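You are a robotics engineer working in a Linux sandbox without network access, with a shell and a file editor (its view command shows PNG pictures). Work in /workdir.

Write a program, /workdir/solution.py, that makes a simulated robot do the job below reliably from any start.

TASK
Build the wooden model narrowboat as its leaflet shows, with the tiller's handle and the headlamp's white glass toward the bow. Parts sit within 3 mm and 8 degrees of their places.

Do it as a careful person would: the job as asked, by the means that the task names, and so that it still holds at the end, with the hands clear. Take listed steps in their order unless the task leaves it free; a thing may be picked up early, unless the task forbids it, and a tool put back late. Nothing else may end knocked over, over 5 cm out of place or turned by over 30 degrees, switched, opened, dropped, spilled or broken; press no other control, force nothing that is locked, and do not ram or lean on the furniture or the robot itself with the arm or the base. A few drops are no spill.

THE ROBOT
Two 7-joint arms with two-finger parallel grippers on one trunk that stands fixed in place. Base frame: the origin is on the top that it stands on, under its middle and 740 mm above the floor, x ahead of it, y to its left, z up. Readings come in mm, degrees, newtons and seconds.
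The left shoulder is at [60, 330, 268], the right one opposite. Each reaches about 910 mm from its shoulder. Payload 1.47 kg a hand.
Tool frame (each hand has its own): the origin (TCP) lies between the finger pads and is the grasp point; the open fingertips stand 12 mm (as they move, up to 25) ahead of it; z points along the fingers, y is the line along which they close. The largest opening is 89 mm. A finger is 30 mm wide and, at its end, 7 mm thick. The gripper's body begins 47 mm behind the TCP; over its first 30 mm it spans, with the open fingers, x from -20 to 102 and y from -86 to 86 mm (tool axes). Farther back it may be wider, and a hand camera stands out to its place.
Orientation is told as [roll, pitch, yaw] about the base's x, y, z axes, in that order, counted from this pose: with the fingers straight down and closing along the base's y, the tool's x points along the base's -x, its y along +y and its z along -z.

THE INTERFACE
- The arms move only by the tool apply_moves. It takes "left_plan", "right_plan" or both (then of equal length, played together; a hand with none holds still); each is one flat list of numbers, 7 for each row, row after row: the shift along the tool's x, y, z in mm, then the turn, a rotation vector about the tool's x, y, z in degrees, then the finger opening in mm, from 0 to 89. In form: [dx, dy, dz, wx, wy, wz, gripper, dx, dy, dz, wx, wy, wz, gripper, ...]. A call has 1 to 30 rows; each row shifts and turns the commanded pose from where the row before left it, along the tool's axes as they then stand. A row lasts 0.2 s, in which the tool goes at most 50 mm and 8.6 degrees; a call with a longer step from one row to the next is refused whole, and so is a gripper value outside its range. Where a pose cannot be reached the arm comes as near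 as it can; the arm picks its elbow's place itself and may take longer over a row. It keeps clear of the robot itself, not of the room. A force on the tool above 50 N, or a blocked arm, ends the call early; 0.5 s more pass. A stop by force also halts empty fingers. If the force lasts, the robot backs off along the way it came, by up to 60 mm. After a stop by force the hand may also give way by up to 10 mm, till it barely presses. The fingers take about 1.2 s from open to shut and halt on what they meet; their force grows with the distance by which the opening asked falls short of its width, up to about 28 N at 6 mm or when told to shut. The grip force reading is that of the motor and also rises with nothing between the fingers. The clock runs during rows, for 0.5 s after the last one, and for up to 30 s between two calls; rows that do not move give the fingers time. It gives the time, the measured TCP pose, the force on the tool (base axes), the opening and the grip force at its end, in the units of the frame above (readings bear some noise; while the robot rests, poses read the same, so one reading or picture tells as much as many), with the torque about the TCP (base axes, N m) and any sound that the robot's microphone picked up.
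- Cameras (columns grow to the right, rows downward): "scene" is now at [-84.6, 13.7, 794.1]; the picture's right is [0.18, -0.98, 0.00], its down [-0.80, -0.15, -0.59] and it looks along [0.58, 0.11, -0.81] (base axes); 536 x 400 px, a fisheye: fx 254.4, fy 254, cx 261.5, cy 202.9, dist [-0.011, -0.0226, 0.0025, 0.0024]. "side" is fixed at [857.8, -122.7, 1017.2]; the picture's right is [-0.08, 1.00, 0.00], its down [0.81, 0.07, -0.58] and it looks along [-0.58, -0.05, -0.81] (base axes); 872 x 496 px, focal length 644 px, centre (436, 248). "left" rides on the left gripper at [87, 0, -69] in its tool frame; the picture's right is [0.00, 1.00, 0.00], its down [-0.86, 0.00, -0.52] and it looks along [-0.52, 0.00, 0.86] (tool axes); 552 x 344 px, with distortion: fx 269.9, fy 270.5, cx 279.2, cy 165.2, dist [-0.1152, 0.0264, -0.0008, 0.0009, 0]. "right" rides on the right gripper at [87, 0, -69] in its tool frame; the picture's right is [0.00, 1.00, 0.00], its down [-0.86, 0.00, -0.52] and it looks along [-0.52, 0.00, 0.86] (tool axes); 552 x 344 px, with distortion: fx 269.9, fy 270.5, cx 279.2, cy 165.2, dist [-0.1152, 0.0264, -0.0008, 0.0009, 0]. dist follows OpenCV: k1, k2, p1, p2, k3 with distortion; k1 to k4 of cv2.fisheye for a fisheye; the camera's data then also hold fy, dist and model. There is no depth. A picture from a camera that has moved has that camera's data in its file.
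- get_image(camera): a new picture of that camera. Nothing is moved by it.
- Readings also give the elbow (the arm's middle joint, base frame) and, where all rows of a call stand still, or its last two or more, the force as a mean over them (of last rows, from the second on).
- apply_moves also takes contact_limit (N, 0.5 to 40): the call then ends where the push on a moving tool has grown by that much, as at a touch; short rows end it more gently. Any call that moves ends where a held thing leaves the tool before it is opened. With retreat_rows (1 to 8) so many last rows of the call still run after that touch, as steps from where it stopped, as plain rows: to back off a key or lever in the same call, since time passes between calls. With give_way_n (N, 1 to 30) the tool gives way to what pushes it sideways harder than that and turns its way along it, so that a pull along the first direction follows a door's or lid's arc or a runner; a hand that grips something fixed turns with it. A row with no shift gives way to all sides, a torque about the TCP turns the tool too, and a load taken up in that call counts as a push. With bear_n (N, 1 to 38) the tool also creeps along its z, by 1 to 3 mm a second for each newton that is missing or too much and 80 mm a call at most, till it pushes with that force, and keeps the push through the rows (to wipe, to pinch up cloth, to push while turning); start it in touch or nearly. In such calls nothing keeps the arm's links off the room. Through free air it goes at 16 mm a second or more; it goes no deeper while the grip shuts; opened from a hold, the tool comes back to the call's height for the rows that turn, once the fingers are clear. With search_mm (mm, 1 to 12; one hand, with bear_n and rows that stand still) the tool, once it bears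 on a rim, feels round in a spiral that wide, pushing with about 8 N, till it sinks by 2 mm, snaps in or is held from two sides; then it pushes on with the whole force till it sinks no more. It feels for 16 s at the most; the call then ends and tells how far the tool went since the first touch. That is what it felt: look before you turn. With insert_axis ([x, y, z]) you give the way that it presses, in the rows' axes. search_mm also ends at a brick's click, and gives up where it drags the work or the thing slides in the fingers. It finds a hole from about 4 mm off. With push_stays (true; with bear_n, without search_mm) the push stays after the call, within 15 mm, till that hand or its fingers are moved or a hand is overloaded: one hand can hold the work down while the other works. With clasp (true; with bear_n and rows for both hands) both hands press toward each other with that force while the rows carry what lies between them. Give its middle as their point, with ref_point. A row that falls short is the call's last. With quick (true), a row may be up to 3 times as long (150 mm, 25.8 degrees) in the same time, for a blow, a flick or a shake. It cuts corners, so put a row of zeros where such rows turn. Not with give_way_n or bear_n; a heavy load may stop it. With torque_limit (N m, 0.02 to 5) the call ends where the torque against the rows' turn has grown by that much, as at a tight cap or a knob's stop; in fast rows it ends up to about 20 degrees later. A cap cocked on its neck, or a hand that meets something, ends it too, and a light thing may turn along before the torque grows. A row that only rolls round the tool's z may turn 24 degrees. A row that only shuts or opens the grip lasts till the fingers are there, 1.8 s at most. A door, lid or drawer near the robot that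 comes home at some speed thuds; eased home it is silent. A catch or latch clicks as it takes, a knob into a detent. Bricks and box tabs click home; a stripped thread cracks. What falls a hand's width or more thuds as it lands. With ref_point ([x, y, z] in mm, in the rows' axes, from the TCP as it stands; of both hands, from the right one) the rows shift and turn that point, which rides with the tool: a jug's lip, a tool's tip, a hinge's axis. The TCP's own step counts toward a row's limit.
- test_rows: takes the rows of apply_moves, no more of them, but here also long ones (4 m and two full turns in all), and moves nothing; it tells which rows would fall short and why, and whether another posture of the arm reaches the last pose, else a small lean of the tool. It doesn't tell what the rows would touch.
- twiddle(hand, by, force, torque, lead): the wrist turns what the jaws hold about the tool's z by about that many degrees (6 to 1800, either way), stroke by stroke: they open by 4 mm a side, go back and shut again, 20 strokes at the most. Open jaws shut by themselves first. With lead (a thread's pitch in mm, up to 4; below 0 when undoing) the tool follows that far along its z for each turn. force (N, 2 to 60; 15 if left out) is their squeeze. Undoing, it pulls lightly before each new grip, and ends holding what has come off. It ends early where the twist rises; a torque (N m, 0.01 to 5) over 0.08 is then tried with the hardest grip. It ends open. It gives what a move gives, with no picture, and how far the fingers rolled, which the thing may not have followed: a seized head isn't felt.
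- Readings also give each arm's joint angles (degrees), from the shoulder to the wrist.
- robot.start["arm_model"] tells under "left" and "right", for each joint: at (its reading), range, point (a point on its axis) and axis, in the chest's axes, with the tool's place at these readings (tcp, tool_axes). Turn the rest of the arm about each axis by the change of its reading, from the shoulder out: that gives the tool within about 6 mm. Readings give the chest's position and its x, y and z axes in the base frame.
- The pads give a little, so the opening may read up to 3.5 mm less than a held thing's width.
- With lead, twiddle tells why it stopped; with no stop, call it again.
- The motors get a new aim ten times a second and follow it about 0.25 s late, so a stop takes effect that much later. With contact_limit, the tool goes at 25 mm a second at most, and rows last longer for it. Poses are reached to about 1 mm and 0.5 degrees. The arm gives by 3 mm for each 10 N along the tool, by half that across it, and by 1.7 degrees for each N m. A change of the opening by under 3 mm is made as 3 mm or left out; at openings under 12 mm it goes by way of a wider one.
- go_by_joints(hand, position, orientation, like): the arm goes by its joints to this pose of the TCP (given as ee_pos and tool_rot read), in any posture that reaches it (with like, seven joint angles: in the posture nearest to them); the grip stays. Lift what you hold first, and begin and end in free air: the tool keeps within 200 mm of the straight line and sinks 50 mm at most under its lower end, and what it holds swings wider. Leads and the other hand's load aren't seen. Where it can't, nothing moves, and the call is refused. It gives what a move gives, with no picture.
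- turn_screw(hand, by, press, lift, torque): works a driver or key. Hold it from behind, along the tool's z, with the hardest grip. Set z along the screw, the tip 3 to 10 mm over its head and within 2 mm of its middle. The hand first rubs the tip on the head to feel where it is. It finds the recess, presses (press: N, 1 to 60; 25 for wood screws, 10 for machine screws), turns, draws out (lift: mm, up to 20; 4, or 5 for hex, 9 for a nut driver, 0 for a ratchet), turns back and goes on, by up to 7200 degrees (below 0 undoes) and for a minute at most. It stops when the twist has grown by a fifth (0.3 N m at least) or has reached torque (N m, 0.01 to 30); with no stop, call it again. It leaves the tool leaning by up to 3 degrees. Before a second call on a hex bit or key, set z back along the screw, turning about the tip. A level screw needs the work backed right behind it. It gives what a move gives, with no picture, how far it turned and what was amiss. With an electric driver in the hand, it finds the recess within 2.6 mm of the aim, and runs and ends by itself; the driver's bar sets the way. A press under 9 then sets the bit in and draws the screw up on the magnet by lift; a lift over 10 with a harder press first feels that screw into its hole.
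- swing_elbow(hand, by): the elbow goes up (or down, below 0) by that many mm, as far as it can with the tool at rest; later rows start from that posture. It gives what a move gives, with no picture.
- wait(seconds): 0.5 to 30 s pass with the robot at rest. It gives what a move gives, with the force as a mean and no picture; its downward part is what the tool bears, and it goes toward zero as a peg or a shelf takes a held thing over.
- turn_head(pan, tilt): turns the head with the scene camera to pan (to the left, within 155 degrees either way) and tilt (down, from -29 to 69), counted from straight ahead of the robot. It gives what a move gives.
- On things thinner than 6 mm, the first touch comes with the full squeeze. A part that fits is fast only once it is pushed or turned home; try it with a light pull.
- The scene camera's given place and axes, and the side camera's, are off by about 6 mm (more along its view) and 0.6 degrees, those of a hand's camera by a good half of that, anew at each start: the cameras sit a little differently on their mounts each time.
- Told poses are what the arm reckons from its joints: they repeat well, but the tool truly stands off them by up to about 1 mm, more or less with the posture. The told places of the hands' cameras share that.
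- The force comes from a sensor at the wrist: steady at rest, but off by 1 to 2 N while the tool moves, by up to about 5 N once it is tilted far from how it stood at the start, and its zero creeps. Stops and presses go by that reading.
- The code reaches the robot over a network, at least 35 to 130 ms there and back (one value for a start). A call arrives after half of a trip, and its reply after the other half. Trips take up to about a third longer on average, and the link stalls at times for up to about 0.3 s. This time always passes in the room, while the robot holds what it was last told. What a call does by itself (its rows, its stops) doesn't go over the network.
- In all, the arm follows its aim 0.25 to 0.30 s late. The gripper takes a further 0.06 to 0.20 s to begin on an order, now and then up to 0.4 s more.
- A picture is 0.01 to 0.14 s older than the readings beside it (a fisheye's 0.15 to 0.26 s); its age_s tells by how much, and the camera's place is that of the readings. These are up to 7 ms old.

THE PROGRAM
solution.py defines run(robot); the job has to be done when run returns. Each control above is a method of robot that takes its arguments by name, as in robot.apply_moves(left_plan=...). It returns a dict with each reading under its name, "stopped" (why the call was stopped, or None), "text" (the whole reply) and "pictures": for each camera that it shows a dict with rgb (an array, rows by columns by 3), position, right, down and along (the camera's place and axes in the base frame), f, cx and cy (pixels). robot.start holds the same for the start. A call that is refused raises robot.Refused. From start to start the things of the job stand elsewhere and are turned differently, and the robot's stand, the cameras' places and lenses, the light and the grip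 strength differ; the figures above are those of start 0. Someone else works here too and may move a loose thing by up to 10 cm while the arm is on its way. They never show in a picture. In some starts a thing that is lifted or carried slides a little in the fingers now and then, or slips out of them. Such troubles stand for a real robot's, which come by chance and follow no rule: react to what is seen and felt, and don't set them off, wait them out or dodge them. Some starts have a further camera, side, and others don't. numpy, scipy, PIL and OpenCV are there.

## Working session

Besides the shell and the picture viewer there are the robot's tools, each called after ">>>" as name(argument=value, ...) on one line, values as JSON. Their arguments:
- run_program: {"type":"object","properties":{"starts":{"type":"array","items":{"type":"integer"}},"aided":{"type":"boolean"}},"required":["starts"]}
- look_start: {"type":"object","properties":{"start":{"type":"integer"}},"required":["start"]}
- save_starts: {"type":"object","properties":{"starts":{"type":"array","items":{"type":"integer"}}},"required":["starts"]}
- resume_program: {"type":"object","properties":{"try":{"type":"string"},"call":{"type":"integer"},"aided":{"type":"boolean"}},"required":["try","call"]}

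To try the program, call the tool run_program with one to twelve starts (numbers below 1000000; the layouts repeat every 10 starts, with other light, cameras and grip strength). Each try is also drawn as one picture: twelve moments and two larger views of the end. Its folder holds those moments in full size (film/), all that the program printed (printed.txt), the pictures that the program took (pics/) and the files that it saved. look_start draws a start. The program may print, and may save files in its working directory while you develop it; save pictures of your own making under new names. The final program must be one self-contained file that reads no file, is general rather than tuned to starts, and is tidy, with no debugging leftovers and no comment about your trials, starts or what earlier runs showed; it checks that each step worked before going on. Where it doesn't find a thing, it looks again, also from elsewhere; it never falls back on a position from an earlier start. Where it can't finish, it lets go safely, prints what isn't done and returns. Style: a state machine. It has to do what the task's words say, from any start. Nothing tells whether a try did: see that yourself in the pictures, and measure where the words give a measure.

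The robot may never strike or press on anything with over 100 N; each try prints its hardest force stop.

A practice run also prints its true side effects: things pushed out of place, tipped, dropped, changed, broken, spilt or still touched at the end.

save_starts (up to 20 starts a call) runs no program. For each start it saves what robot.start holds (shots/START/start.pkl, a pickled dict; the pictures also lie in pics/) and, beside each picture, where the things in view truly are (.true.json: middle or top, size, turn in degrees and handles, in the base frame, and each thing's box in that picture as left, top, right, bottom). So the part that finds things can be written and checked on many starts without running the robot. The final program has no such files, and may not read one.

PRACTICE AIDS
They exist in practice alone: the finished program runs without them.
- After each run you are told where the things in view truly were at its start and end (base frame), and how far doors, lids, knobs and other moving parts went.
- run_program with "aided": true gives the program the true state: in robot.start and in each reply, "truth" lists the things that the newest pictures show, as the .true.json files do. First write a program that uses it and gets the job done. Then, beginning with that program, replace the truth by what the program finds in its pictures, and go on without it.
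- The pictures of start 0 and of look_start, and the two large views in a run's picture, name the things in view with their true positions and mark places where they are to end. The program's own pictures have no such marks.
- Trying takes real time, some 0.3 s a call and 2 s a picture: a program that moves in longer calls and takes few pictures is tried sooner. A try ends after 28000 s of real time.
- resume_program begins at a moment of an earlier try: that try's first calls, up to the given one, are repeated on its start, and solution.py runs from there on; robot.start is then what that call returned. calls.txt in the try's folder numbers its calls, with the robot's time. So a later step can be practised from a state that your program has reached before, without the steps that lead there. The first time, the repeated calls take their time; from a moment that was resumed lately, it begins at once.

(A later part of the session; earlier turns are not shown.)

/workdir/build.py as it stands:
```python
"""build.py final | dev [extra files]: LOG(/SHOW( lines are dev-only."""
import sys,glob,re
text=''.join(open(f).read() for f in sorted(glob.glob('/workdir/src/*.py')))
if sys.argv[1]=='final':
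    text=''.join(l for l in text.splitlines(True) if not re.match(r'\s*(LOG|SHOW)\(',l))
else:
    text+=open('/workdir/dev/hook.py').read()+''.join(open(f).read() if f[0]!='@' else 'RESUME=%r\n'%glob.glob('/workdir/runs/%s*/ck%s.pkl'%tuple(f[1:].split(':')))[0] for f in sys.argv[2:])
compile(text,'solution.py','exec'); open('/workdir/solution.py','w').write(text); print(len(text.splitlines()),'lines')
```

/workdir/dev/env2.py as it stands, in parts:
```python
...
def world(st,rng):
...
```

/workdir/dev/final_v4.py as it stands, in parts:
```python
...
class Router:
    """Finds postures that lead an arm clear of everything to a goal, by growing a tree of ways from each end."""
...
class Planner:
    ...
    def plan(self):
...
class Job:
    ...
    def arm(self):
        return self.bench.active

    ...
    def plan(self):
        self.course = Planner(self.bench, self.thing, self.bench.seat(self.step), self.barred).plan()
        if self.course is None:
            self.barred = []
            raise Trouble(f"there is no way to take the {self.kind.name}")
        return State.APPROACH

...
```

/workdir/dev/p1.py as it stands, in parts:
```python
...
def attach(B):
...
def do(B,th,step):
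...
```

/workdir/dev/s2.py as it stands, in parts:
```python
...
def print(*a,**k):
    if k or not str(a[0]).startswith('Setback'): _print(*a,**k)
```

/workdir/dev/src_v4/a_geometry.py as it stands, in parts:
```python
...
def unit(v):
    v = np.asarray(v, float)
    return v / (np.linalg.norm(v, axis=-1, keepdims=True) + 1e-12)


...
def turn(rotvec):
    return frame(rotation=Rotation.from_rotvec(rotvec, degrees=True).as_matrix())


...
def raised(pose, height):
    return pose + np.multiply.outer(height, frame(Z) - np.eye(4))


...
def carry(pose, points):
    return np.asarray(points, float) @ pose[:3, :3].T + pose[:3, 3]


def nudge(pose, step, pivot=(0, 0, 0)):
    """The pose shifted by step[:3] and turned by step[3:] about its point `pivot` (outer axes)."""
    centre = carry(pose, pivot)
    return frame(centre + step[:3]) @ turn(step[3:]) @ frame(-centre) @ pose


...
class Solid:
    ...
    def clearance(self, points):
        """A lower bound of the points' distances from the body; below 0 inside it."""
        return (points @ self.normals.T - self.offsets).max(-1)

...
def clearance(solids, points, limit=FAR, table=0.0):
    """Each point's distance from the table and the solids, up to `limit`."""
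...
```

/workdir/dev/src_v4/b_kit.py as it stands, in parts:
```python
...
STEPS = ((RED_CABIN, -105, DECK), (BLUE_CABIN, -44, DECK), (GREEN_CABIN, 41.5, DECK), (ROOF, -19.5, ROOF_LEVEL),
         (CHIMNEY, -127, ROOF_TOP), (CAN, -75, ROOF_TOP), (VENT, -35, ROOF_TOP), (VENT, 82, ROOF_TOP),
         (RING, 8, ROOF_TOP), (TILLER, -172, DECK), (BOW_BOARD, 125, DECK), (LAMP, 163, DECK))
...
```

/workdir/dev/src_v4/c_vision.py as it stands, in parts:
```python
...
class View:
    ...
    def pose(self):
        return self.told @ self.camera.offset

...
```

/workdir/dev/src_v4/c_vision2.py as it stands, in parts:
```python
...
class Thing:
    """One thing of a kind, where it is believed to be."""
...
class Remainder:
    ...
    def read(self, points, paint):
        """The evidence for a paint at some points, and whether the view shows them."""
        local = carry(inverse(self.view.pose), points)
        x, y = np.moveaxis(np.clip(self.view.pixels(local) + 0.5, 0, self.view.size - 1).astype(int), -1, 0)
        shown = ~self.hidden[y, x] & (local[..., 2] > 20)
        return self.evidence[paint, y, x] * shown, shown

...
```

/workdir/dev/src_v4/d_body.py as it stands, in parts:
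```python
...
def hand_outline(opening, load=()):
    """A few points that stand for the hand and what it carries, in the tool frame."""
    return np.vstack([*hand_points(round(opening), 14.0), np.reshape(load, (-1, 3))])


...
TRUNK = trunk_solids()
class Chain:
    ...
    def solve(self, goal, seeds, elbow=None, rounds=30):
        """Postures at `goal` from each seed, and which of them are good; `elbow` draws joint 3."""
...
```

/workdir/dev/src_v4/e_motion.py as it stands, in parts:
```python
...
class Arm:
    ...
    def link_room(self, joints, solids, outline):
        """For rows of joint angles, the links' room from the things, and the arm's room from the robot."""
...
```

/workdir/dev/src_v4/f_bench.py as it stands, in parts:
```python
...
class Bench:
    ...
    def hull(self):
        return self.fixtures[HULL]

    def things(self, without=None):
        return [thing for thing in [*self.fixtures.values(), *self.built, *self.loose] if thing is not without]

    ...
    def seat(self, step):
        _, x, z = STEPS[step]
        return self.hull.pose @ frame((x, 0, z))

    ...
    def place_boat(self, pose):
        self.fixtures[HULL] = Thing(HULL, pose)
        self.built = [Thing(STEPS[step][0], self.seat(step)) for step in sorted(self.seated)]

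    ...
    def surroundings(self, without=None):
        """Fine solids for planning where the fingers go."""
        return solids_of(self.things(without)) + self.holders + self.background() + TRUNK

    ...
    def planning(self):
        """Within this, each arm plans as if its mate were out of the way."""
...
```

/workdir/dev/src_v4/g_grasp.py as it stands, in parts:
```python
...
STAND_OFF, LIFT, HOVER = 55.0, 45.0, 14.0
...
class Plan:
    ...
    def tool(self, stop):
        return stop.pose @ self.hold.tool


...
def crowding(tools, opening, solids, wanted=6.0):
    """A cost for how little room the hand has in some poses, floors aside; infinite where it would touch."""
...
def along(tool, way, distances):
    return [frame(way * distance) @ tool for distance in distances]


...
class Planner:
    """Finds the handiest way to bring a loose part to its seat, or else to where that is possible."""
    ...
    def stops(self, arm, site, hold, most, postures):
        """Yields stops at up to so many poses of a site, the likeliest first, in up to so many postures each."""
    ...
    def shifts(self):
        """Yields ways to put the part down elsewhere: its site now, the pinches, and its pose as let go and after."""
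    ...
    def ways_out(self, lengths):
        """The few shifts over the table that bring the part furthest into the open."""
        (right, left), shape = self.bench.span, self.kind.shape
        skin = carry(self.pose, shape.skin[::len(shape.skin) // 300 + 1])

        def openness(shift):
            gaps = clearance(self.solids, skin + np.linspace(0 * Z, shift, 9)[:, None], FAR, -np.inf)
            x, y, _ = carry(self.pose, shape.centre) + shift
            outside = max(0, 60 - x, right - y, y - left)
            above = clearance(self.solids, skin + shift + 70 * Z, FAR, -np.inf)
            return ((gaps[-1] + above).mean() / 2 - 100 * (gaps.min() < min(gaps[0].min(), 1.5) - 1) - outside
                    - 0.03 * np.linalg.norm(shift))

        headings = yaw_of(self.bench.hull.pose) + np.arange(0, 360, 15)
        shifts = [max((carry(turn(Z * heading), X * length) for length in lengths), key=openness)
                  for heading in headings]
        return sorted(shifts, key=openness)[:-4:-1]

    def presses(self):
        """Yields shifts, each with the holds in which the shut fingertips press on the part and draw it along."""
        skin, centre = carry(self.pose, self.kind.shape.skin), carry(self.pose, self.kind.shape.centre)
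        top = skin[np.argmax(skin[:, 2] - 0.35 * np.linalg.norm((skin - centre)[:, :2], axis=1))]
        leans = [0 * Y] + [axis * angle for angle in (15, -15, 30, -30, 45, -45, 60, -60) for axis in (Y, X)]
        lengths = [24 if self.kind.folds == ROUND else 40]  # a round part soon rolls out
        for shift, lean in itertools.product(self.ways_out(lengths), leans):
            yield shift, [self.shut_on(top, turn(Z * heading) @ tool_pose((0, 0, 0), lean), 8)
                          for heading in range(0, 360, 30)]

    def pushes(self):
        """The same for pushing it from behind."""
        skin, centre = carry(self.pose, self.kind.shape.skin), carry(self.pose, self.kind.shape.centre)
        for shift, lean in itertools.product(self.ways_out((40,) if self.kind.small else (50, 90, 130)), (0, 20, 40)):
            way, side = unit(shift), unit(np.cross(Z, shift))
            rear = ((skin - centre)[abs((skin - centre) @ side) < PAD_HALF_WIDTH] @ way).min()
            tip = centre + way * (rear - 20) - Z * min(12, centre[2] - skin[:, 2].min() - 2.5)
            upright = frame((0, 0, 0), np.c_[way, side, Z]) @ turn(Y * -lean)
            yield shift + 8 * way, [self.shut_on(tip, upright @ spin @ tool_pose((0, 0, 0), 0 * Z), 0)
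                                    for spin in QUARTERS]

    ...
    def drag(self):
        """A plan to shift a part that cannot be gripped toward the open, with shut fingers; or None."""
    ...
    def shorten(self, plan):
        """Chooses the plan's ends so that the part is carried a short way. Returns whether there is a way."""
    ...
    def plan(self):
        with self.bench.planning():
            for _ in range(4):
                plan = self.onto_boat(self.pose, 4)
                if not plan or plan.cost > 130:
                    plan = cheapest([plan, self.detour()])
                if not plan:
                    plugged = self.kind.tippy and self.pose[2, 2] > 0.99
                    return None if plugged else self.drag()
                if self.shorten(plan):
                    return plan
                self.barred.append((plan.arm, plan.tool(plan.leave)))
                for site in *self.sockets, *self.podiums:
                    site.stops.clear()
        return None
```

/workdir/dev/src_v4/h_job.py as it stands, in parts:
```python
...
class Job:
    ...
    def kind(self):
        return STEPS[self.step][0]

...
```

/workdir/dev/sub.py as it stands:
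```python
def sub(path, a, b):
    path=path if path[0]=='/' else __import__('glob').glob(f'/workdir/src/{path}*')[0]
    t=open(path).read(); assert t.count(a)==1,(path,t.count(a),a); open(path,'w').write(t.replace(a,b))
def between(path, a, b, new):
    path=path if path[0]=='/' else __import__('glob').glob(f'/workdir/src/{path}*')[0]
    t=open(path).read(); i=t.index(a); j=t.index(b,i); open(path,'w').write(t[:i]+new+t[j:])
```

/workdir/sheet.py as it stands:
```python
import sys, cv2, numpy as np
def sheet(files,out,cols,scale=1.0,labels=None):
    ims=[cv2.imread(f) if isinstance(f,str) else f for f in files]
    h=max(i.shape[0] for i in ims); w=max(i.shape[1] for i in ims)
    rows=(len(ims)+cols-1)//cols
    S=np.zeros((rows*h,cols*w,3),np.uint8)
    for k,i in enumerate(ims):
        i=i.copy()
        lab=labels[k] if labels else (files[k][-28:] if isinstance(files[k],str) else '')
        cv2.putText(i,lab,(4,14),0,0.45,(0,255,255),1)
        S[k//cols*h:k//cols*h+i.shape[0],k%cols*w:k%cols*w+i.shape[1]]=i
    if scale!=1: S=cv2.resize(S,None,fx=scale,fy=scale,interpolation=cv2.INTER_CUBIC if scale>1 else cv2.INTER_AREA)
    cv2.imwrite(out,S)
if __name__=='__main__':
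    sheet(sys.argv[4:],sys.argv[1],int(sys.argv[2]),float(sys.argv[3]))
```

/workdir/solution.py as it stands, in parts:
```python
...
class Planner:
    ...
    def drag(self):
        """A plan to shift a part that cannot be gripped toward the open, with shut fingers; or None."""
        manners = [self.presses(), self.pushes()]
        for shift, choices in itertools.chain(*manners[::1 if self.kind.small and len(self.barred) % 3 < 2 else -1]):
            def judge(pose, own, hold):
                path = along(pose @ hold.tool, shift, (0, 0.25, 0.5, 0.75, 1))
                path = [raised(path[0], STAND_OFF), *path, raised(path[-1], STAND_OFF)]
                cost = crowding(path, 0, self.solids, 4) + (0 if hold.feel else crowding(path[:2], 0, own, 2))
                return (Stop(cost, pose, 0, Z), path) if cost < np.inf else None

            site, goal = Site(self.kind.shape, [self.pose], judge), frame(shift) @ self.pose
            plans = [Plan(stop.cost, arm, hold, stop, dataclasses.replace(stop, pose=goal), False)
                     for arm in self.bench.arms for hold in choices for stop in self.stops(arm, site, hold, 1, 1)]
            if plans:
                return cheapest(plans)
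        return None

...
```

```bash
cd /workdir; sed -n 1049,1202p solution.py
```

```text
# ---------------------------------------------------------------- the robot's body

HANDS = ("left", "right")
WIDEST = 89.0
PAD_HALF_WIDTH, PAD_LENGTH = 15.0, 38.0
CAMERA_PLACE = np.array([87.0, 0, -69])


def tip_reach(opening):
    """How far the fingertips stand ahead of the TCP: they swing on 55 mm links."""
    return np.sqrt(55.0 ** 2 - (opening / 2 - 9.0) ** 2) - 30.0


def slab(xs, ys, z):
    return [(xs[0], ys[0], z), (xs[1], ys[0], z), (xs[1], ys[1], z), (xs[0], ys[1], z)]


@functools.cache
def finger_solids(opening):
    gap, tip, flare, solids = opening / 2, tip_reach(opening), min(52, 57 - 0.17 * opening), []
    for side in (-1, 1):
        def out(a, b):
            return side * (gap + a), side * (gap + b)

        solids += [box((-15, 15), out(0, 7), (tip - 42, tip), BLACK),
                   box((-9, 9), out(0, 13.5), (tip - 42, tip - 10), BLACK),
                   Solid(slab((-16, 16), out(0, 17), tip - 39), slab((-16, 16), out(-8, 26), tip - 72), BLACK),
                   Solid(slab((-8, 8), out(5, 20), tip - 46), slab((-8, 8), out(5, flare), tip - 66), BLACK),
                   box((-8, 8), out(5, flare), (tip - 92, tip - 66), BLACK)]
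    return solids


PALM_SOLIDS = [Solid(slab((-21, 21), (-51, 51), -47), slab((-36, 36), (-49, 49), -150), WHITE),
               box((70, 106), (-15, 15), (-100, -60), BLACK), box((38, 85), (-7, 7), (-128, -88), BLACK),
               box((-55, -28), (-17, 17), (-115, -79), BLACK)]


def surface_points(solids, step):
    """Points on the faces of four-cornered solids, about `step` apart."""
    points = []
    for solid in solids:
        low, high = solid.low, solid.high
        spans = np.linalg.norm([low[1] - low[0], low[3] - low[0], high[0] - low[0]], axis=1)
        shares = np.stack(np.meshgrid(*[np.linspace(0, 1, int(s / step) + 2) for s in spans]), -1).reshape(-1, 3)
        u, v, w = np.hsplit(shares[((shares == 0) | (shares == 1)).any(1)], 3)
        a, b = (ring[0] + u * (ring[1] - ring[0]) + v * (ring[3] - ring[0]) for ring in (low, high))
        points.append(a + w * (b - a))
    return np.vstack(points)


@functools.cache
def hand_points(opening, step=5.0):
    """Points on the fingers' blades and on the rest of the hand, in the tool frame."""
    solids = finger_solids(opening)
    blades = [s for i, s in enumerate(solids) if i % 5 < 2]
    links = [s for i, s in enumerate(solids) if i % 5 >= 2]
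    return surface_points(blades, step), surface_points(links + PALM_SOLIDS, 2.6 * step)


def hand_outline(opening, load=()):
    """A few points that stand for the hand and what it carries, in the tool frame."""
    return np.vstack([*hand_points(round(opening), 14.0), np.reshape(load, (-1, 3))])


def trunk_solids():
    """The arms' columns with their plugs, and the post that carries the head."""
    post = Solid(slab((-18, 18), (-18, 18), 100), slab((-145, -105), (-18, 18), 760), BLACK)
    solids = rod(50, 0, 80, GREY) + [box((-125, 72), (-32, 32), (78, 108), BLACK), post,
                                     box((-170, -40), (-60, 60), (720, 900), BLACK)]
    for y in (-330, 330):
        column = rod(64, 0, 14, WHITE) + rod(47, 14, 270, WHITE) + [box((-110, 0), (-30, 30), (0, 55), WHITE)]
        solids += moved(column, frame((60, y, 0)))
    return solids


TRUNK = trunk_solids()


class Chain:
    """Kinematics of one arm, and balls that fill its links."""

    UPPER_ARM, FOREARM, WRIST = slice(0, 7), slice(7, 18), slice(18, None)
    RADII = np.array([50.0] * 10 + [42] * 6 + [36] * 2 + [44] * 2 + [42] * 4)
    EASY_RANGES = np.array([(-175, 175), (-75, 105), (-110, 110), (0, 180), (-140, 140), (-50, 175), (-175, 175)])

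    def __init__(self, start, hand):
        model, chest = start["arm_model"][hand], np.array(start["chest position"])
        self.zero = np.array(model["at"])
        self.limits = np.clip(Chain.EASY_RANGES, *np.hsplit(np.array(model["range"]), 2))
        self.points, self.axes = np.array(model["point"]) + chest, unit(model["axis"])
        self.tool = frame(np.array(model["tcp"]) + chest, np.array(model["tool_axes"]).T)
        self.cross = np.array([np.cross(np.eye(3), axis) for axis in self.axes])
        self.mirror = 1 if hand == "right" else -1
        self.seeds = np.random.default_rng(0).uniform(
            [-120, -60, -40, 50, -120, -40, -175], [120, 50, 40, 170, 120, 120, 175], (24, 7))

    def forward(self, joints):
        """Tool poses, and each joint's point and axis, for rows of joint angles."""
        angles = np.radians(np.atleast_2d(joints) - self.zero)[:, :, None, None]
        turns = np.eye(3) + np.sin(angles) * self.cross + (1 - np.cos(angles)) * (self.cross @ self.cross)
        count = len(angles)
        rotation, shift = np.tile(np.eye(3), (count, 1, 1)), np.zeros((count, 3))
        points, axes = np.empty((2, count, 7, 3))
        for j in range(7):
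            points[:, j], axes[:, j] = rotation @ self.points[j] + shift, rotation @ self.axes[j]
            rotation = rotation @ turns[:, j]
            shift = points[:, j] - rotation @ self.points[j]
        tools = np.tile(np.eye(4), (count, 1, 1))
        tools[:, :3, :3], tools[:, :3, 3] = rotation @ self.tool[:3, :3], rotation @ self.tool[:3, 3] + shift
        return tools, points, axes

    def solve(self, goal, seeds, elbow=None, rounds=30):
        """Postures at `goal` from each seed, and which of them are good; `elbow` draws joint 3."""
        joints = np.array(np.atleast_2d(seeds), float)
        for left in range(rounds, 0, -1):
            tools, points, axes = self.forward(joints)
            turns = Rotation.from_matrix(goal[..., :3, :3] @ tools[:, :3, :3].transpose(0, 2, 1))
            miss = np.c_[(goal[..., :3, 3] - tools[:, :3, 3]) / 200, turns.as_rotvec()]
            rates = np.concatenate([np.cross(axes, tools[:, None, :3, 3] - points) / 200, axes], 2)
            back = rates @ np.linalg.inv(rates.transpose(0, 2, 1) @ rates + 1e-3 * np.eye(6))
            pull = np.zeros_like(joints)
            if elbow is not None and left > 6:
                pull[:, 2] = np.radians(elbow - joints[:, 2]) * 0.6
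            step = pull + (back @ (miss - (pull[:, None] @ rates)[:, 0])[..., None])[..., 0]
            joints += np.degrees(step * np.minimum(1, 0.6 / (abs(step).max(1, keepdims=True) + 1e-9)))
            if elbow is not None:
                joints[:, ::2] = (joints[:, ::2] + 180) % 360 - 180
                joints[:, 3] = np.clip(joints[:, 3], 25, 190)
        return joints, (np.linalg.norm(miss, axis=1) < 4e-3) & (self.slack(joints) > 2.5)

    def slack(self, joints):
        return np.minimum(joints - self.limits[:, 0], self.limits[:, 1] - joints).min(-1)

    def awkwardness(self, joints):
        near_end = np.clip(18 - np.minimum(joints - self.limits[:, 0], self.limits[:, 1] - joints), 0, None)
        return (0.5 * abs(joints[..., 2]) + 0.15 * abs(joints[..., 4]) + 4 * near_end.sum(-1)
                + 1.5 * np.clip(15 - joints[..., 5], 0, 60) + 2 * np.clip(45 - joints[..., 3], 0, None))

    def balls(self, joints):
        """Tool poses and the centres of the balls, for rows of joint angles."""
        tools, p, a = self.forward(joints)
        shoulder, upper, elbow, wrist = p[:, 1], p[:, 2], p[:, 3], p[:, 4]
        along = unit(np.sign(((wrist - elbow) * a[:, 4]).sum(1))[:, None] * a[:, 4])
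        back = [tools[:, :3, 3] - d * tools[:, :3, 2] for d in (160, 200, 240, 262)]
        a = a * self.mirror
        centres = [shoulder + (upper - shoulder) * t for t in (0, 0.25, 0.5, 0.75, 1)]
        centres += [shoulder + a[:, 1] * 72, shoulder + a[:, 1] * 65 + (upper - shoulder) * 0.3]
        centres += [elbow + a[:, 3] * d for d in (-60, 0, 55)] + [wrist - along * 305 - a[:, 3] * 55]
        centres += [wrist - along * d for d in (290, 240, 190, 140, 50)]
        centres += [wrist - along * d - a[:, 5] * e for d, e in ((110, 45), (55, 72))]
        centres += [wrist - a[:, 5] * d for d in (0, 72)] + back
        return tools, np.stack(centres, 1)
```

```bash
cd /workdir; cat dev/p1.py; echo ----; cat dev/p4.py; echo; head -c 700 dev/env.py
```

```text
"""offline planning: p1.py SEED LAYOUTS... (env JIG=mm moves parts at random, ONLY=kind)"""
exec(open('/workdir/dev/env2.py').read())
def LOG(*a):
    if os.environ.get('V'): print('   LOG',*a)
SHOW=LOG
class Refused(Exception): pass
def attach(B):
    B.robot.Refused=Refused; B.legs=0
    def put(arm,j):
        T=arm.chain.forward(j)[0][0]; r=arm.readings; h=arm.hand
        r[h+'_joint angles']=np.array(j); r[h+'_ee_pos']=T[:3,3]; r[h+'_tool_rot']=Rotation.from_matrix(T[:3,:3]@FINGERS_DOWN).as_euler('xyz',degrees=True); arm.aim=T
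    def leg(arm,goal,posture): B.legs+=1; B.top=max(B.top,goal[2,3]); put(arm,posture)
    for a in B.arms:
        def glide(steps,a=a):
            T=a.chain.forward(steps)[0]; M=a.margins(steps,B.obstacles(),a.outline); B.legs=len(steps)//10; B.top=T[:,2,3].max(); put(a,steps[-1])
            m=[inverse(p)@q for p,q in zip(T,T[1:])]; assert all(np.linalg.norm(rotvec_of(x))<8 and np.linalg.norm(x[:3,3])<14 for x in m)
            B.note_=f' n{len(steps)} h{M[:20,2].max():.0f}/{M[:,2].max():.0f}'+(f' m{M.min(0).round()}' if (M.min(0)<np.minimum(M[[0,-1]].min(0),(14,22,62))-4).any() else '')
        a._glide=glide
        a._leg=lambda g,p,a=a: leg(a,g,p); a.put=lambda j,a=a: put(a,j)
        a.put(a.chain.solve(a.park_pose,PARK_JOINTS)[0][0])
def slide(arm,goal):
    for k in (1,2,3): arm.put(arm.chain.solve(between(arm.pose,goal,k/3),arm.joints,rounds=8)[0][0])
def do(B,th,step):
    kind=th.kind; t0=time.time(); p=Planner(B,th,B.seat(step),[]).plan(); tp=time.time()-t0
    if not p: return None,f"{kind.name[:4]} NONE{th.centre[:2].round().astype(int)}^{angle_between(th.pose[:3,2],Z):.0f} {tp:.0f}s"
    if p.hold.pinch is None:
        B.loose.remove(th); d=(p.leave.pose-p.take.pose)[:3,3]*(.5 if kind.folds==ROUND else .9); th=Thing(kind,frame(d)@th.pose); B.loose.append(th)
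        return th,f"DRAG {p.arm.hand[0]}{p.cost:.0f} {angle_between(p.tool(p.take)[:3,2],-Z):.0f} {(d@B.hull.pose[:3,:3]).round()[:2]} low{carry(p.tool(p.take),hand_outline(0))[:,2].min():.1f} {tp:.0f}s"
    a=p.arm; txt=f"{kind.name[:4]}{'^%.0f'%angle_between(th.pose[:3,2],Z) if os.environ.get('DROP') else ''} {a.hand[0]}{p.cost:.0f} {angle_between((p.take.pose@p.hold.tool)[:3,2],-Z):.0f}/{angle_between((p.leave.pose@p.hold.tool)[:3,2],-Z):.0f}"+('' if p.inserted else f' DET{"R"*p.hold.pinch.rough}{p.leave.pose[:2,3].round().astype(int)}')
    B.top=0
    try: B.use(a)
    except Trouble: txt+=' NOPARK'; a.mate.put(PARK_JOINTS); B.active=a
    a.readings[a.hand+'_opening']=p.take.opening; tool=p.take.pose@p.hold.tool
    if not a.travel(frame(p.take.way*STAND_OFF)@tool,p.take.posture,B.obstacles()): txt+=' NOAPPROACH'; a.put(p.take.posture)
    slide(a,tool); B.loose.remove(th); a.readings[a.hand+'_opening']=p.hold.pinch.width; a.load=carry(inverse(p.hold.tool),kind.shape.edge[::4]); slide(a,raised(tool,LIFT))
    B.legs=0; B.top=0; tool=p.leave.pose@p.hold.tool
    if not a.travel(raised(tool,LIFT),p.leave.posture,B.obstacles()): txt+=' NOCARRY'; a.put(p.leave.posture)
    if os.environ.get('H'): txt+=B.note_
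    slide(a,tool); a.load=np.zeros((0,3)); a.readings[a.hand+'_opening']=p.leave.opening; slide(a,frame(p.leave.way*STAND_OFF)@tool)
    if time.time()-t0>4: txt+=f' {tp:.0f}+{time.time()-t0-tp:.0f}s'
    if difference(kind,p.leave.pose,B.seat(step))[1]>5 and p.inserted: txt+=' ASKEW'
    elif p.inserted: B.seated.add(step); B.place_boat(B.hull.pose); return True,txt
    P=p.leave.pose
    if np.linalg.norm(off_rest(kind,P))>9:
        t=min(kind.topples,key=lambda t:abs(t.before[2]+P[2,2])); P=kind.grounded(nudge(P,np.r_[0,0,0,rotvec_of(swing(P[:3,:3]@(-Z if kind is ROOF else -Y*np.sign(P[2,1]) if kind is TILLER else -X),-Z))],kind.shape.centre)); txt+='T'
    th=Thing(kind,P); B.loose.append(th); return th,txt
def jiggle(B,th,rng,d):
    B.loose.remove(th)
    for _ in range(100):
        P=th.kind.grounded(nudge(th.pose,np.r_[rng.uniform(-d,d,2)*.7,0,0,0,rng.uniform(0,360)],th.kind.shape.centre))
        if th.kind is BOW_BOARD: P=th.kind.grounded(P@turn(Y*90))
        if os.environ.get('DROP'): r=th.kind.stands[rng.integers(len(th.kind.stands))]; P=th.kind.grounded(flat(*P[:2,3],rng.uniform(0,360))@r)
        u=Thing(th.kind,P)
        if clearance(B.obstacles()+TRUNK,carry(P,th.kind.shape.edge),table=-np.inf).min()>8 and u.centre[0]>-20: break
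    else: u=th
    B.loose.append(u); return u
if __name__=='__main__':
  for st in map(int,sys.argv[2:]):
    rng=np.random.default_rng(int(sys.argv[1])*100+st); B=world(10+st,rng); attach(B); out=[]
    for step,(kind,x,z) in enumerate(STEPS):
        th=next(t for t in B.loose if t.kind is kind)
        if os.environ.get('JIG'): th=jiggle(B,th,rng,float(os.environ['JIG']))
        for k in range(4):
            if kind.name[:3] not in os.environ.get('ONLY',kind.name): r=None; break
            r,txt=do(B,th,step); out.append(txt)
            if r in (None,True): break
            th=r
        if r is not True: B.loose.remove(th); B.seated.add(step); B.place_boat(B.hull.pose)
    print(st,'|'.join(out),flush=True)
----
"""offline chains from each rest: p4.py LAYOUT KINDS [x,y]"""
import sys; A=sys.argv[1:]; sys.argv=sys.argv[:1]; __name__='x'
exec(open('/workdir/dev/p1.py').read())
for st in map(int,A[0].split(',')):
  for step,(kind,x,z) in enumerate(STEPS):
    if kind.name[:3] not in A[1].split(',') or (step==7): continue
    for i,rest in enumerate(kind.stands):
        if os.environ.get('REST') and str(i) not in os.environ['REST']: continue
        rng=np.random.default_rng(st+i); B=world(10+st,rng); attach(B); out=[]
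        for s in range(step+1): B.loose.remove(t0:=next(t for t in B.loose if t.kind is STEPS[s][0]))
        B.seated=set(range(step)); B.place_boat(B.hull.pose)
        for _ in range(300):
            xy=np.array([*map(float,A[2].split(','))]) if len(A)>2 else t0.centre[:2]+rng.normal(0,20+_,2)
            P=flat(*xy,rng.uniform(0,360))@frame(-carry(rest,kind.shape.centre)*[1,1,0])@rest
            if clearance(B.obstacles()+TRUNK,carry(P,kind.shape.edge),table=-np.inf).min()>8: break
        th=Thing(kind,P); B.loose.append(th)
        for k in range(7):
            r,txt=do(B,th,step); out.append(txt)
            if r in (None,True): break
            th=r
        print(st,'|'.join(out),flush=True)

import sys,pickle,time,glob; sys.path[:0]=['/workdir','/workdir/dev']
import os; os.environ['OPENBLAS_NUM_THREADS']='1'
for f in sorted(glob.glob('/workdir/src/*.py')): exec(compile(open(f).read(),f,'exec'))
from sheet import sheet
np.set_printoptions(suppress=True,linewidth=170,precision=2)
def survey(st):
    S=pickle.load(open(glob.glob(f'/workdir/runs/00[78]_start{st}/survey.pkl')[0],'rb')); start=pickle.load(open(f'/workdir/shots/{st}/start.pkl','rb'))
    C={h:Camera(start['pictures'][h],tool_pose(start[h+'_ee_pos'],start[h+'_tool_rot'])) for h in HANDS}; truth=[]
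    for s in S:
        s['view']=View(s['pic'],C[s['hand']],89)
        for t in s['truth']:
            if t not in truth
```

```bash
cd /workdir; cat > dev/mc.py <<'EOF'
"""moved parts: mc.py LAYOUTS N [cases]"""
import sys; A=sys.argv[1:]; sys.argv=sys.argv[:1]; __name__='x'
exec(open('/workdir/dev/p1.py').read())
def case(st,step,n):
    rng=np.random.default_rng([st,step,n]); B=world(10+st,np.random.default_rng(st)); attach(B); kind=STEPS[step][0]
    for s in range(step+1): B.loose.remove(t0:=next(t for t in B.loose if t.kind is STEPS[s][0]))
    B.seated=set(range(step)); B.place_boat(B.hull.pose)
    for _ in range(200):
        P=nudge(t0.pose,np.r_[carry(turn(Z*rng.uniform(0,360)),X*rng.uniform(60,100)),0,0,rng.uniform(-40,40)],kind.shape.centre)
        if clearance(B.surroundings()+TRUNK,carry(P,kind.shape.edge),table=-np.inf).min()>5 and carry(P,kind.shape.centre)[0]>-30: break
    else: return B,None,t0
    th=Thing(kind,P); B.loose.append(th); return B,th,t0
def chain(B,th,step):
    out=[]
    for k in range(6):
        r,txt=do(B,th,step); out.append(txt)
        if r in (None,True): break
        th=r
    return r is True,'|'.join(out)
if A and A[0]=='all':
  for st in map(int,A[1].split(',')):
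    for step in range(12):
        for n in range(int(A[2])):
            B,th,t0=case(st,step,n)
            if th is None or step in (3,10) or (th.centre[0]>190 and th.centre[0]<470): continue
            ok,txt=chain(B,th,step); print('OK ' if ok else 'BAD',f'{st}:{step}:{n}',th.centre[:2].round(),txt,flush=True)
elif A:
    for c in A:
        st,step,n=map(int,c.split(':')); B,th,t0=case(st,step,n); ok,txt=chain(B,th,step); print('OK ' if ok else 'BAD',c,th.centre[:2].round(),txt,flush=True)
EOF
(timeout 1700 python dev/mc.py all 0,1,2,3,4 6 > v/mc_a.txt 2>&1 &) ; (timeout 1700 python dev/mc.py all 5,6,7,8,9 6 > v/mc_b.txt 2>&1 &); sleep 570; cat v/mc_?.txt | cut -c1-3 | sort | uniq -c; grep -h BAD v/mc_?.txt | cut -c1-170; tail -qn1 v/mc_?.txt | cut -c1-100
```

```text
      2 BAD
    105 OK 
BAD 1:4:2 [ 89. -76.] chim NONE[ 89 -76]^90 15s
BAD 6:7:5 [  95. -402.] vent NONE[  95 -402]^0 55s
OK  1:7:4 [ 120. -237.] vent l76 45/45 15+1s
OK  7:1:4 [472. 383.] blue l21 0/0
```

```bash
cd /workdir; sleep 575; cat v/mc_?.txt | cut -c1-3 | sort | uniq -c
```

```text
      3 BAD
    176 OK 
```

```bash
cd /workdir; sleep 480; cat v/mc_?.txt | cut -c1-3 | sort | uniq -c; grep -h -E "BAD|NO[A-Z]" v/mc_?.txt | cut -c1-170; tail -qn1 v/mc_?.txt | cut -c1-100; grep -h -c DRAG v/mc_?.txt; pgrep -f mc.py
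```

```text
      5 BAD
    235 OK 
BAD 1:4:2 [ 89. -76.] chim NONE[ 89 -76]^90 15s
BAD 1:7:5 [   5. -258.] vent NONE[   5 -258]^0 248s
BAD 3:8:4 [ 113. -255.] life NONE[ 113 -255]^0 86s
BAD 6:7:5 [  95. -402.] vent NONE[  95 -402]^0 55s
BAD 8:11:1 [ 129. -291.] head NONE[ 129 -291]^0 59s
BAD 3:8:4 [ 113. -255.] life NONE[ 113 -255]^0 86s
OK  9:4:1 [ 99. -11.] DRAG l18 0 [12.  3.] low13.6 6s|DRAG l18 0 [12. -0.] low13.6 6s|chim r146 15/1
3
7
16260
16262
16264
16265
```

```bash
cd /workdir; pkill -f mc.py; cat > dev/mc2.py <<'EOF'
import sys; C=sys.argv[1:]; sys.argv=sys.argv[:1]
exec(open('/workdir/dev/mc.py').read())
for c in C:
    st,step,n=map(int,c.split(':')); B,th,t0=case(st,step,n); pl=Planner(B,th,B.seat(step),[])
    print(c,th.kind.name,th.centre.round(),'near',[(t.kind.name[:4],t.centre[:2].round()) for t in B.things(th) if clearance(t.solids,th.centre[None],100,-np.inf)[0]<70])
    with B.planning():
        for name,gen in (('press',pl.presses()),('push',pl.pushes())):
            tally=collections.defaultdict(collections.Counter)
            for shift,choices in gen:
                for hold in choices:
                    path = along(pl.pose @ hold.tool, shift, (0, 0.25, 0.5, 0.75, 1)); path = [raised(path[0], STAND_OFF), *path, raised(path[-1], STAND_OFF)]
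                    k=tuple(shift[:2].round()); T=tally[k]; T['n']+=1
                    if crowding(path[1:-1],0,pl.solids,4)==np.inf: T['crowd']+=1; continue
                    if crowding(path,0,pl.solids,4)==np.inf: T['crowd_up']+=1; continue
                    best=[]
                    for a in B.arms:
                        j,g=a.chain.solve(path[1],a.chain.seeds,np.zeros(24))
                        if g.any(): best.append(a.link_room(j[g],pl.coarse,hand_outline(0)).max())
                    if not best: T['noik']+=1
                    else: T['room']=max(T.get('room',-99),round(max(best))); T['roomy']+=max(best)>5
            for k,v in tally.items(): print('  ',name,[int(x) for x in k],{a:int(b) for a,b in v.items()})
EOF
(timeout 500 python dev/mc2.py 1:4:2 3:8:4 > v/m2a.txt 2>&1 &); timeout 500 python dev/mc2.py 8:11:1 6:7:5 1:7:5 > v/m2b.txt 2>&1; sleep 5; cat v/m2a.txt v/m2b.txt
```

```text
1:4:2 chimney [ 89. -76.   6.] near [('hull', array([205.,  80.])), ('head', array([110., -41.]))]
   press [-6, -23] {'n': 204, 'crowd': 137, 'room': 39, 'roomy': 50, 'noik': 4}
   press [-12, -21] {'n': 204, 'crowd': 137, 'room': 39, 'roomy': 50, 'noik': 4}
   press [-17, -17] {'n': 204, 'crowd': 139, 'room': 39, 'roomy': 48, 'noik': 4}
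   push [-24, -42] {'n': 12, 'crowd': 12}
   push [-12, -46] {'n': 12, 'crowd': 12}
   push [-34, -34] {'n': 12, 'crowd': 12}
3:8:4 life ring [ 113. -255.    5.] near []
   press [12, 21] {'n': 204, 'crowd': 168, 'room': 2, 'roomy': 0, 'noik': 1}
   press [6, 23] {'n': 204, 'crowd': 168, 'room': 2, 'roomy': 0, 'noik': 1}
   press [17, 17] {'n': 204, 'crowd': 168, 'room': 2, 'roomy': 0, 'noik': 1}
   push [0, 48] {'n': 12, 'crowd': 12}
   push [12, 46] {'n': 12, 'crowd': 12}
   push [-12, 46] {'n': 12, 'crowd': 12}
8:11:1 headlamp [ 129. -291.   18.] near []
   press [28, 29] {'n': 204, 'crowd': 150, 'room': 1, 'roomy': 0, 'noik': 3}
   press [34, 21] {'n': 204, 'crowd': 150, 'room': 1, 'roomy': 0, 'noik': 3}
   press [19, 35] {'n': 204, 'crowd': 151, 'room': 1, 'roomy': 0, 'noik': 3}
   push [33, 35] {'n': 12, 'crowd': 12}
   push [41, 25] {'n': 12, 'crowd': 12}
   push [23, 42] {'n': 12, 'crowd': 12}
6:7:5 vent [  95. -402.   11.] near []
   press [12, -21] {'n': 204, 'crowd': 154, 'noik': 15, 'room': 3, 'roomy': 0}
   press [6, -23] {'n': 204, 'crowd': 153, 'noik': 15, 'room': 3, 'roomy': 0}
   press [17, -17] {'n': 204, 'crowd': 154, 'noik': 15, 'room': 3, 'roomy': 0}
   push [12, -46] {'n': 12, 'crowd': 12}
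   push [0, -48] {'n': 12, 'crowd': 12}
   push [24, -42] {'n': 12, 'crowd': 12}
1:7:5 vent [   5. -258.   11.] near []
   press [12, 21] {'n': 204, 'crowd': 145, 'room': 9, 'roomy': 6, 'noik': 1}
   press [17, 17] {'n': 204, 'crowd': 148, 'room': 9, 'roomy': 6, 'noik': 1}
   press [6, 23] {'n': 204, 'crowd': 145, 'room': 9, 'roomy': 6, 'noik': 1}
   push [34, 34] {'n': 12, 'crowd': 12}
   push [42, 24] {'n': 12, 'crowd': 12}
   push [24, 42] {'n': 12, 'crowd': 12}
```

```bash
cd /workdir
cat > dev/mc3.py <<'EOF'
import sys; C=sys.argv[1:]; sys.argv=sys.argv[:1]
exec(open('/workdir/dev/mc.py').read())
_r=Router.route
def route(self,attempts=1500):
    t=time.time(); r=_r(self,attempts)
    if attempts==200:
        print('  route',self.arm.hand,r is not None,self.ends.round().tolist(),self.at_ends.round().tolist(),f'{time.time()-t:.1f}s')
        if r is None: t=time.time(); print('    long',_r(self,1500) is not None,f'{time.time()-t:.1f}s')
    return r
Router.route=route
for c in C:
    st,step,n=map(int,c.split(':')); B,th,t0=case(st,step,n); pl=Planner(B,th,B.seat(step),[]); t=time.time(); print(c,pl.plan() is not None,time.time()-t)
EOF
timeout 500 python dev/mc3.py 1:4:2
```

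```text
  route left False [[147.0, 59.0, -53.0, 94.0, 3.0, 90.0, 130.0], [45.0, -21.0, -3.0, 147.0, -2.0, 84.0, -1.0]] [[22.0, 17.0, 45.0], [60.0, 29.0, 122.0]] 4.3s
    long True 17.6s
  route left False [[147.0, 59.0, -53.0, 94.0, 3.0, 90.0, 130.0], [47.0, -22.0, -10.0, 147.0, 0.0, 84.0, 8.0]] [[22.0, 17.0, 45.0], [60.0, 29.0, 122.0]] 4.5s
    long True 12.7s
  route left False [[147.0, 59.0, -53.0, 94.0, 3.0, 90.0, 130.0], [60.0, -22.0, -11.0, 148.0, -9.0, 84.0, -6.0]] [[22.0, 17.0, 45.0], [60.0, 29.0, 122.0]] 4.6s
    long True 12.1s
  route left False [[147.0, 59.0, -53.0, 94.0, 3.0, 90.0, 130.0], [55.0, -24.0, 0.0, 150.0, -10.0, 83.0, -16.0]] [[22.0, 17.0, 45.0], [60.0, 29.0, 122.0]] 5.4s
    long True 13.4s
1:4:2 False 80.74903297424316
```

```bash
cd /workdir; python - <<'EOF'
exec(open('/workdir/dev/sub.py').read())
sub('g_grasp','''                if not plan:
                    plugged = self.kind.tippy and self.pose[2, 2] > 0.99
                    return None if plugged else self.drag()
                if self.shorten(plan):
                    return plan
                self.barred.append((plan.arm, plan.tool(plan.leave)))
                for site in *self.sockets, *self.podiums:
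                    site.stops.clear()
        return None
''','''                if not plan:
                    break
                if self.shorten(plan):
                    return plan
                self.barred += [(plan.arm, plan.tool(stop)) for stop in (plan.take, plan.leave)]
                for site in *self.sockets, *self.podiums:
                    site.stops.clear()
            plugged = self.kind.tippy and self.pose[2, 2] > 0.99
            return None if plugged else self.drag()
''')
sub('g_grasp','''        """The few shifts over the table that bring the part furthest into the open."""''',
'''        """The shifts over the table that bring the part into the open, the best first."""''')
sub('g_grasp','''        return sorted(shifts, key=openness)[:-4:-1]
''','''        shifts.sort(key=openness, reverse=True)
        return shifts[:3] + [shift for shift in shifts[3:] if openness(shift) > openness(0 * Z) + 2]
''')
sub('g_grasp','''        top = skin[np.argmax(skin[:, 2] - 0.35 * np.linalg.norm((skin - centre)[:, :2], axis=1))]
''','''        peaks = skin[:, 2] - 0.35 * np.linalg.norm((skin - centre)[:, :2], axis=1)
''')
sub('g_grasp','''        for shift, lean in itertools.product(self.ways_out(lengths), leans):
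''','''        for shift, lean in itertools.product(self.ways_out(lengths)[:3], leans):
            top = skin[np.argmax(peaks + 0.15 * skin @ unit(shift))]
''')
sub('g_grasp','''        for shift, lean in itertools.product(self.ways_out((40,) if self.kind.small else (50, 90, 130)), (0, 20, 40)):
''','''        leans = [(aside, -back, 0) for aside in (0, 25, -25, 45, -45) for back in (0, 20, 40)]
        for shift, lean in itertools.product(self.ways_out((40,) if self.kind.small else (50, 90, 130)), leans):
''')
sub('g_grasp','''@ turn(Y * -lean)''','''@ turn(lean)''')
EOF
grep -n "def pushes" -A13 src/g_grasp.py; (timeout 560 python dev/mc.py 1:4:2 3:8:4 8:11:1 > v/m2a.txt 2>&1 &); timeout 560 python dev/mc.py 6:7:5 1:7:5 > v/m2b.txt 2>&1; sleep 15; cat v/m2a.txt v/m2b.txt
```

```text
358:    def pushes(self):
359-        """The same for pushing it from behind."""
360-        skin, centre = carry(self.pose, self.kind.shape.skin), carry(self.pose, self.kind.shape.centre)
361-        leans = [(aside, -back, 0) for aside in (0, 25, -25, 45, -45) for back in (0, 20, 40)]
362-        for shift, lean in itertools.product(self.ways_out((40,) if self.kind.small else (50, 90, 130)), leans):
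363-            way, side = unit(shift), unit(np.cross(Z, shift))
364-            rear = ((skin - centre)[abs((skin - centre) @ side) < PAD_HALF_WIDTH] @ way).min()
365-            tip = centre + way * (rear - 20) - Z * min(12, centre[2] - skin[:, 2].min() - 2.5)
366-            upright = frame((0, 0, 0), np.c_[way, side, Z]) @ turn(lean)
367-            yield shift + 8 * way, [self.shut_on(tip, upright @ spin @ tool_pose((0, 0, 0), 0 * Z), 0)
368-                                    for spin in QUARTERS]
369-
370-    def shut_on(self, point, facing, feel):
371-        """The hold with shut fingers that are turned as `facing` is and have their lowest spot at a point."""
OK  1:4:2 [ 89. -76.] chim l192 15/15 DETR[276 426] 39+2s|chim l69 0/90 3+1s
OK  3:8:4 [ 113. -255.] DRAG l14 30 [-10.   6.] low9.0 65s|life l98 45/45 22+2s
BAD 8:11:1 [ 129. -291.] head NONE[ 129 -291]^0 73s
BAD 6:7:5 [  95. -402.] vent NONE[  95 -402]^0 98s
OK  1:7:5 [   5. -258.] vent r183 30/30 DET[ 407 -173] 373+4s|vent r54 0/60
```

```bash
cd /workdir; python - <<'EOF'
exec(open('/workdir/dev/sub.py').read())
sub('g_grasp','''        leans = [(aside, -back, 0) for aside in (0, 25, -25, 45, -45) for back in (0, 20, 40)]
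        for shift, lean in itertools.product(self.ways_out((40,) if self.kind.small else (50, 90, 130)), leans):
''','''        shifts = self.ways_out((40,) if self.kind.small else (50, 90, 130))
        for aside, shift, back in itertools.product((0, 25, -25, 45, -45), shifts, (0, 20, 40)):
''')
sub('g_grasp','''@ turn(lean)
            yield shift + 8''','''@ turn((aside, -back, 0))
            yield shift + 8''')
EOF
grep -h DRAG v/mc_?.txt | cut -c1-130; C=$(grep -h DRAG v/mc_?.txt | awk '{print $2}'); A=$(echo $C | cut -d' ' -f1-5); B=$(echo $C | cut -d' ' -f6-); (timeout 540 python dev/mc.py $A > v/m2a.txt 2>&1 &); timeout 540 python dev/mc.py $B > v/m2b.txt 2>&1; while pgrep -f "dev/mc.py" >/dev/null; do sleep 3; done; echo; cat v/m2a.txt v/m2b.txt | cut -c1-130
```

```text
OK  2:7:1 [ 145. -315.] DRAG l17 45 [ 6. 10.] low22.5 102s|vent r102 60/60 25+1s
OK  3:2:5 [543. 405.] DRAG l4 0 [ 31. -18.] low38.9 5s|gree l20 0/0
OK  3:5:2 [ 548. -227.] DRAG r22 15 [ -0. -12.] low20.4 6s|DRAG r13 15 [  3. -12.] low20.4 5s|wate r184 0/0 DETR[ 456 -374] 8+1s|w
OK  7:0:1 [553. 317.] DRAG l5 0 [-18. -31.] low42.0 4s|red  l26 0/0
OK  7:0:4 [554. 293.] DRAG l6 15 [-25. -25.] low42.0 3s|red  l26 0/0
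OK  7:2:1 [144. 392.] DRAG l17 30 [-25.  25.] low38.9 10s|gree r138 30/30 DETR[345 405] 26+2s|gree l24 0/0
OK  7:2:2 [134. 422.] DRAG l11 30 [-18.  31.] low38.9 17s|gree l55 30/30
OK  8:7:5 [ 105. -253.] DRAG l22 60 [-0. 12.] low16.5 56s|vent l179 30/30 DET[ 467 -303] 74+2s|vent r62 0/60 4+2s
OK  8:8:4 [ 120. -248.] DRAG r12 45 [-0. 12.] low8.8 63s|life l99 45/45 23+2s
OK  9:4:1 [ 99. -11.] DRAG l18 0 [12.  3.] low13.6 6s|DRAG l18 0 [12. -0.] low13.6 6s|chim r146 15/15 DET[351 289] 17+8s|chim l67 
OK  9:4:2 [128.  -1.] DRAG l16 0 [10. -6.] low13.6 7s|DRAG l16 0 [12. -3.] low13.6 7s|chim r178 15/15 DETR[364 286] 11+8s|chim l68

OK  2:7:1 [ 145. -315.] DRAG l17 45 [ 6. 10.] low22.5 93s|vent r102 60/60 22+0s
OK  3:2:5 [543. 405.] DRAG l4 0 [ 50. -14.] low9.0 3s|gree l26 0/0
OK  3:5:2 [ 548. -227.] DRAG r22 15 [ -0. -12.] low20.4 5s|DRAG r13 15 [  3. -12.] low20.4 5s|wate r184 0/0 DETR[ 456 -374] 8+1s|w
OK  7:0:1 [553. 317.] DRAG l5 0 [-18. -31.] low42.0 7s|red  l26 0/0
OK  7:0:4 [554. 293.] DRAG l6 15 [-25. -25.] low42.0 6s|red  l26 0/0
OK  7:2:1 [144. 392.] DRAG r16 47 [-62. -62.] low9.0 17s|gree l58 30/30 5+2s
OK  7:2:2 [134. 422.] DRAG l18 40 [62. 62.] low9.0 24s|gree r66 45/45 8+4s
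OK  8:7:5 [ 105. -253.] DRAG l22 60 [-0. 12.] low16.5 50s|vent l179 30/30 DET[ 467 -303] 64+1s|vent r62 0/60 3+2s
OK  8:8:4 [ 120. -248.] DRAG l12 30 [-0. 12.] low8.4 53s|life l99 45/45 16+2s
OK  9:4:1 [ 99. -11.] DRAG l19 0 [12.  3.] low13.3 5s|DRAG l18 0 [12. -0.] low13.3 4s|chim l146 15/15 DET[369 311] 12+2s|chim l57 
OK  9:4:2 [128.  -1.] DRAG l16 0 [10. -6.] low13.5 5s|DRAG l16 0 [12. -3.] low13.5 5s|chim r178 15/15 DETR[364 286] 8+6s|chim l68 
```

```bash
cd /workdir; python - <<'EOF'
exec(open('/workdir/dev/sub.py').read())
sub('g_grasp','''    def pushes(self):
        """The same for pushing it from behind."""
''','''    def pushes(self, ways=3, side_leans=(0,)):
        """The same for pushing it from behind, along one of so many ways out."""
''')
sub('g_grasp','''(50, 90, 130))
        for aside, shift, back in itertools.product((0, 25, -25, 45, -45), shifts, (0, 20, 40)):
''','''(50, 90, 130))[:ways]
        for aside, shift, back in itertools.product(side_leans, shifts, (0, 20, 40)):
''')
sub('g_grasp','''        manners = [self.presses(), self.pushes()]
        for shift, choices in itertools.chain(*manners[::1 if self.kind.small and len(self.barred) % 3 < 2 else -1]):
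''','''        manners = [self.presses(), self.pushes()][::1 if self.kind.small and len(self.barred) % 3 < 2 else -1]
        for shift, choices in itertools.chain(*manners, self.pushes(12, (0, 25, -25, 45, -45))):
''')
EOF
(timeout 540 python dev/mc.py 3:2:5 7:2:1 7:2:2 3:8:4 > v/m2a.txt 2>&1 &); timeout 540 python dev/mc.py 1:4:2 8:11:1 > v/m2b.txt 2>&1; while pgrep -f "dev/mc.py" >/dev/null; do sleep 3; done; echo; cat v/m2a.txt v/m2b.txt | cut -c1-130; python build.py final; awk 'length>120' solution.py | wc -l; diff dev/final_v4.py solution.py; cp solution.py dev/final_v5.py; rm -rf dev/src_v5; cp -r src dev/src_v5
```

```text
OK  3:2:5 [543. 405.] DRAG l4 0 [ 31. -18.] low38.9 4s|gree l20 0/0
OK  7:2:1 [144. 392.] DRAG l17 30 [-25.  25.] low38.9 12s|gree r138 30/30 DETR[345 405] 37+2s|gree l24 0/0
OK  7:2:2 [134. 422.] DRAG l11 30 [-18.  31.] low38.9 24s|gree l55 30/30 4+1s
OK  3:8:4 [ 113. -255.] DRAG l14 30 [-10.   6.] low9.0 55s|life l98 45/45 19+2s
OK  1:4:2 [ 89. -76.] chim l192 15/15 DETR[276 426] 36+2s|chim l69 0/90 5+1s
BAD 8:11:1 [ 129. -291.] head NONE[ 129 -291]^0 59s
2776 lines
0
2170c2170
<         """The few shifts over the table that bring the part furthest into the open."""
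---
>         """The shifts over the table that bring the part into the open, the best first."""
2185c2185,2186
<         return sorted(shifts, key=openness)[:-4:-1]
---
>         shifts.sort(key=openness, reverse=True)
>         return shifts[:3] + [shift for shift in shifts[3:] if openness(shift) > openness(0 * Z) + 2]
2190c2191
<         top = skin[np.argmax(skin[:, 2] - 0.35 * np.linalg.norm((skin - centre)[:, :2], axis=1))]
---
>         peaks = skin[:, 2] - 0.35 * np.linalg.norm((skin - centre)[:, :2], axis=1)
2193c2194,2195
<         for shift, lean in itertools.product(self.ways_out(lengths), leans):
---
>         for shift, lean in itertools.product(self.ways_out(lengths)[:3], leans):
>             top = skin[np.argmax(peaks + 0.15 * skin @ unit(shift))]
2197,2198c2199,2200
<     def pushes(self):
<         """The same for pushing it from behind."""
---
>     def pushes(self, ways=3, side_leans=(0,)):
>         """The same for pushing it from behind, along one of so many ways out."""
2200c2202,2203
<         for shift, lean in itertools.product(self.ways_out((40,) if self.kind.small else (50, 90, 130)), (0, 20, 40)):
---
>         shifts = self.ways_out((40,) if self.kind.small else (50, 90, 130))[:ways]
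>         for aside, shift, back in itertools.product(side_leans, shifts, (0, 20, 40)):
2204c2207
<             upright = frame((0, 0, 0), np.c_[way, side, Z]) @ turn(Y * -lean)
---
>             upright = frame((0, 0, 0), np.c_[way, side, Z]) @ turn((aside, -back, 0))
2215,2216c2218,2219
<         manners = [self.presses(), self.pushes()]
<         for shift, choices in itertools.chain(*manners[::1 if self.kind.small and len(self.barred) % 3 < 2 else -1]):
---
>         manners = [self.presses(), self.pushes()][::1 if self.kind.small and len(self.barred) % 3 < 2 else -1]
>         for shift, choices in itertools.chain(*manners, self.pushes(12, (0, 25, -25, 45, -45))):
2252,2253c2255
<                     plugged = self.kind.tippy and self.pose[2, 2] > 0.99
<                     return None if plugged else self.drag()
---
>                     break
2256c2258
<                 self.barred.append((plan.arm, plan.tool(plan.leave)))
---
>                 self.barred += [(plan.arm, plan.tool(stop)) for stop in (plan.take, plan.leave)]
2259c2261,2262
<         return None
---
>             plugged = self.kind.tippy and self.pose[2, 2] > 0.99
>             return None if plugged else self.drag()
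```

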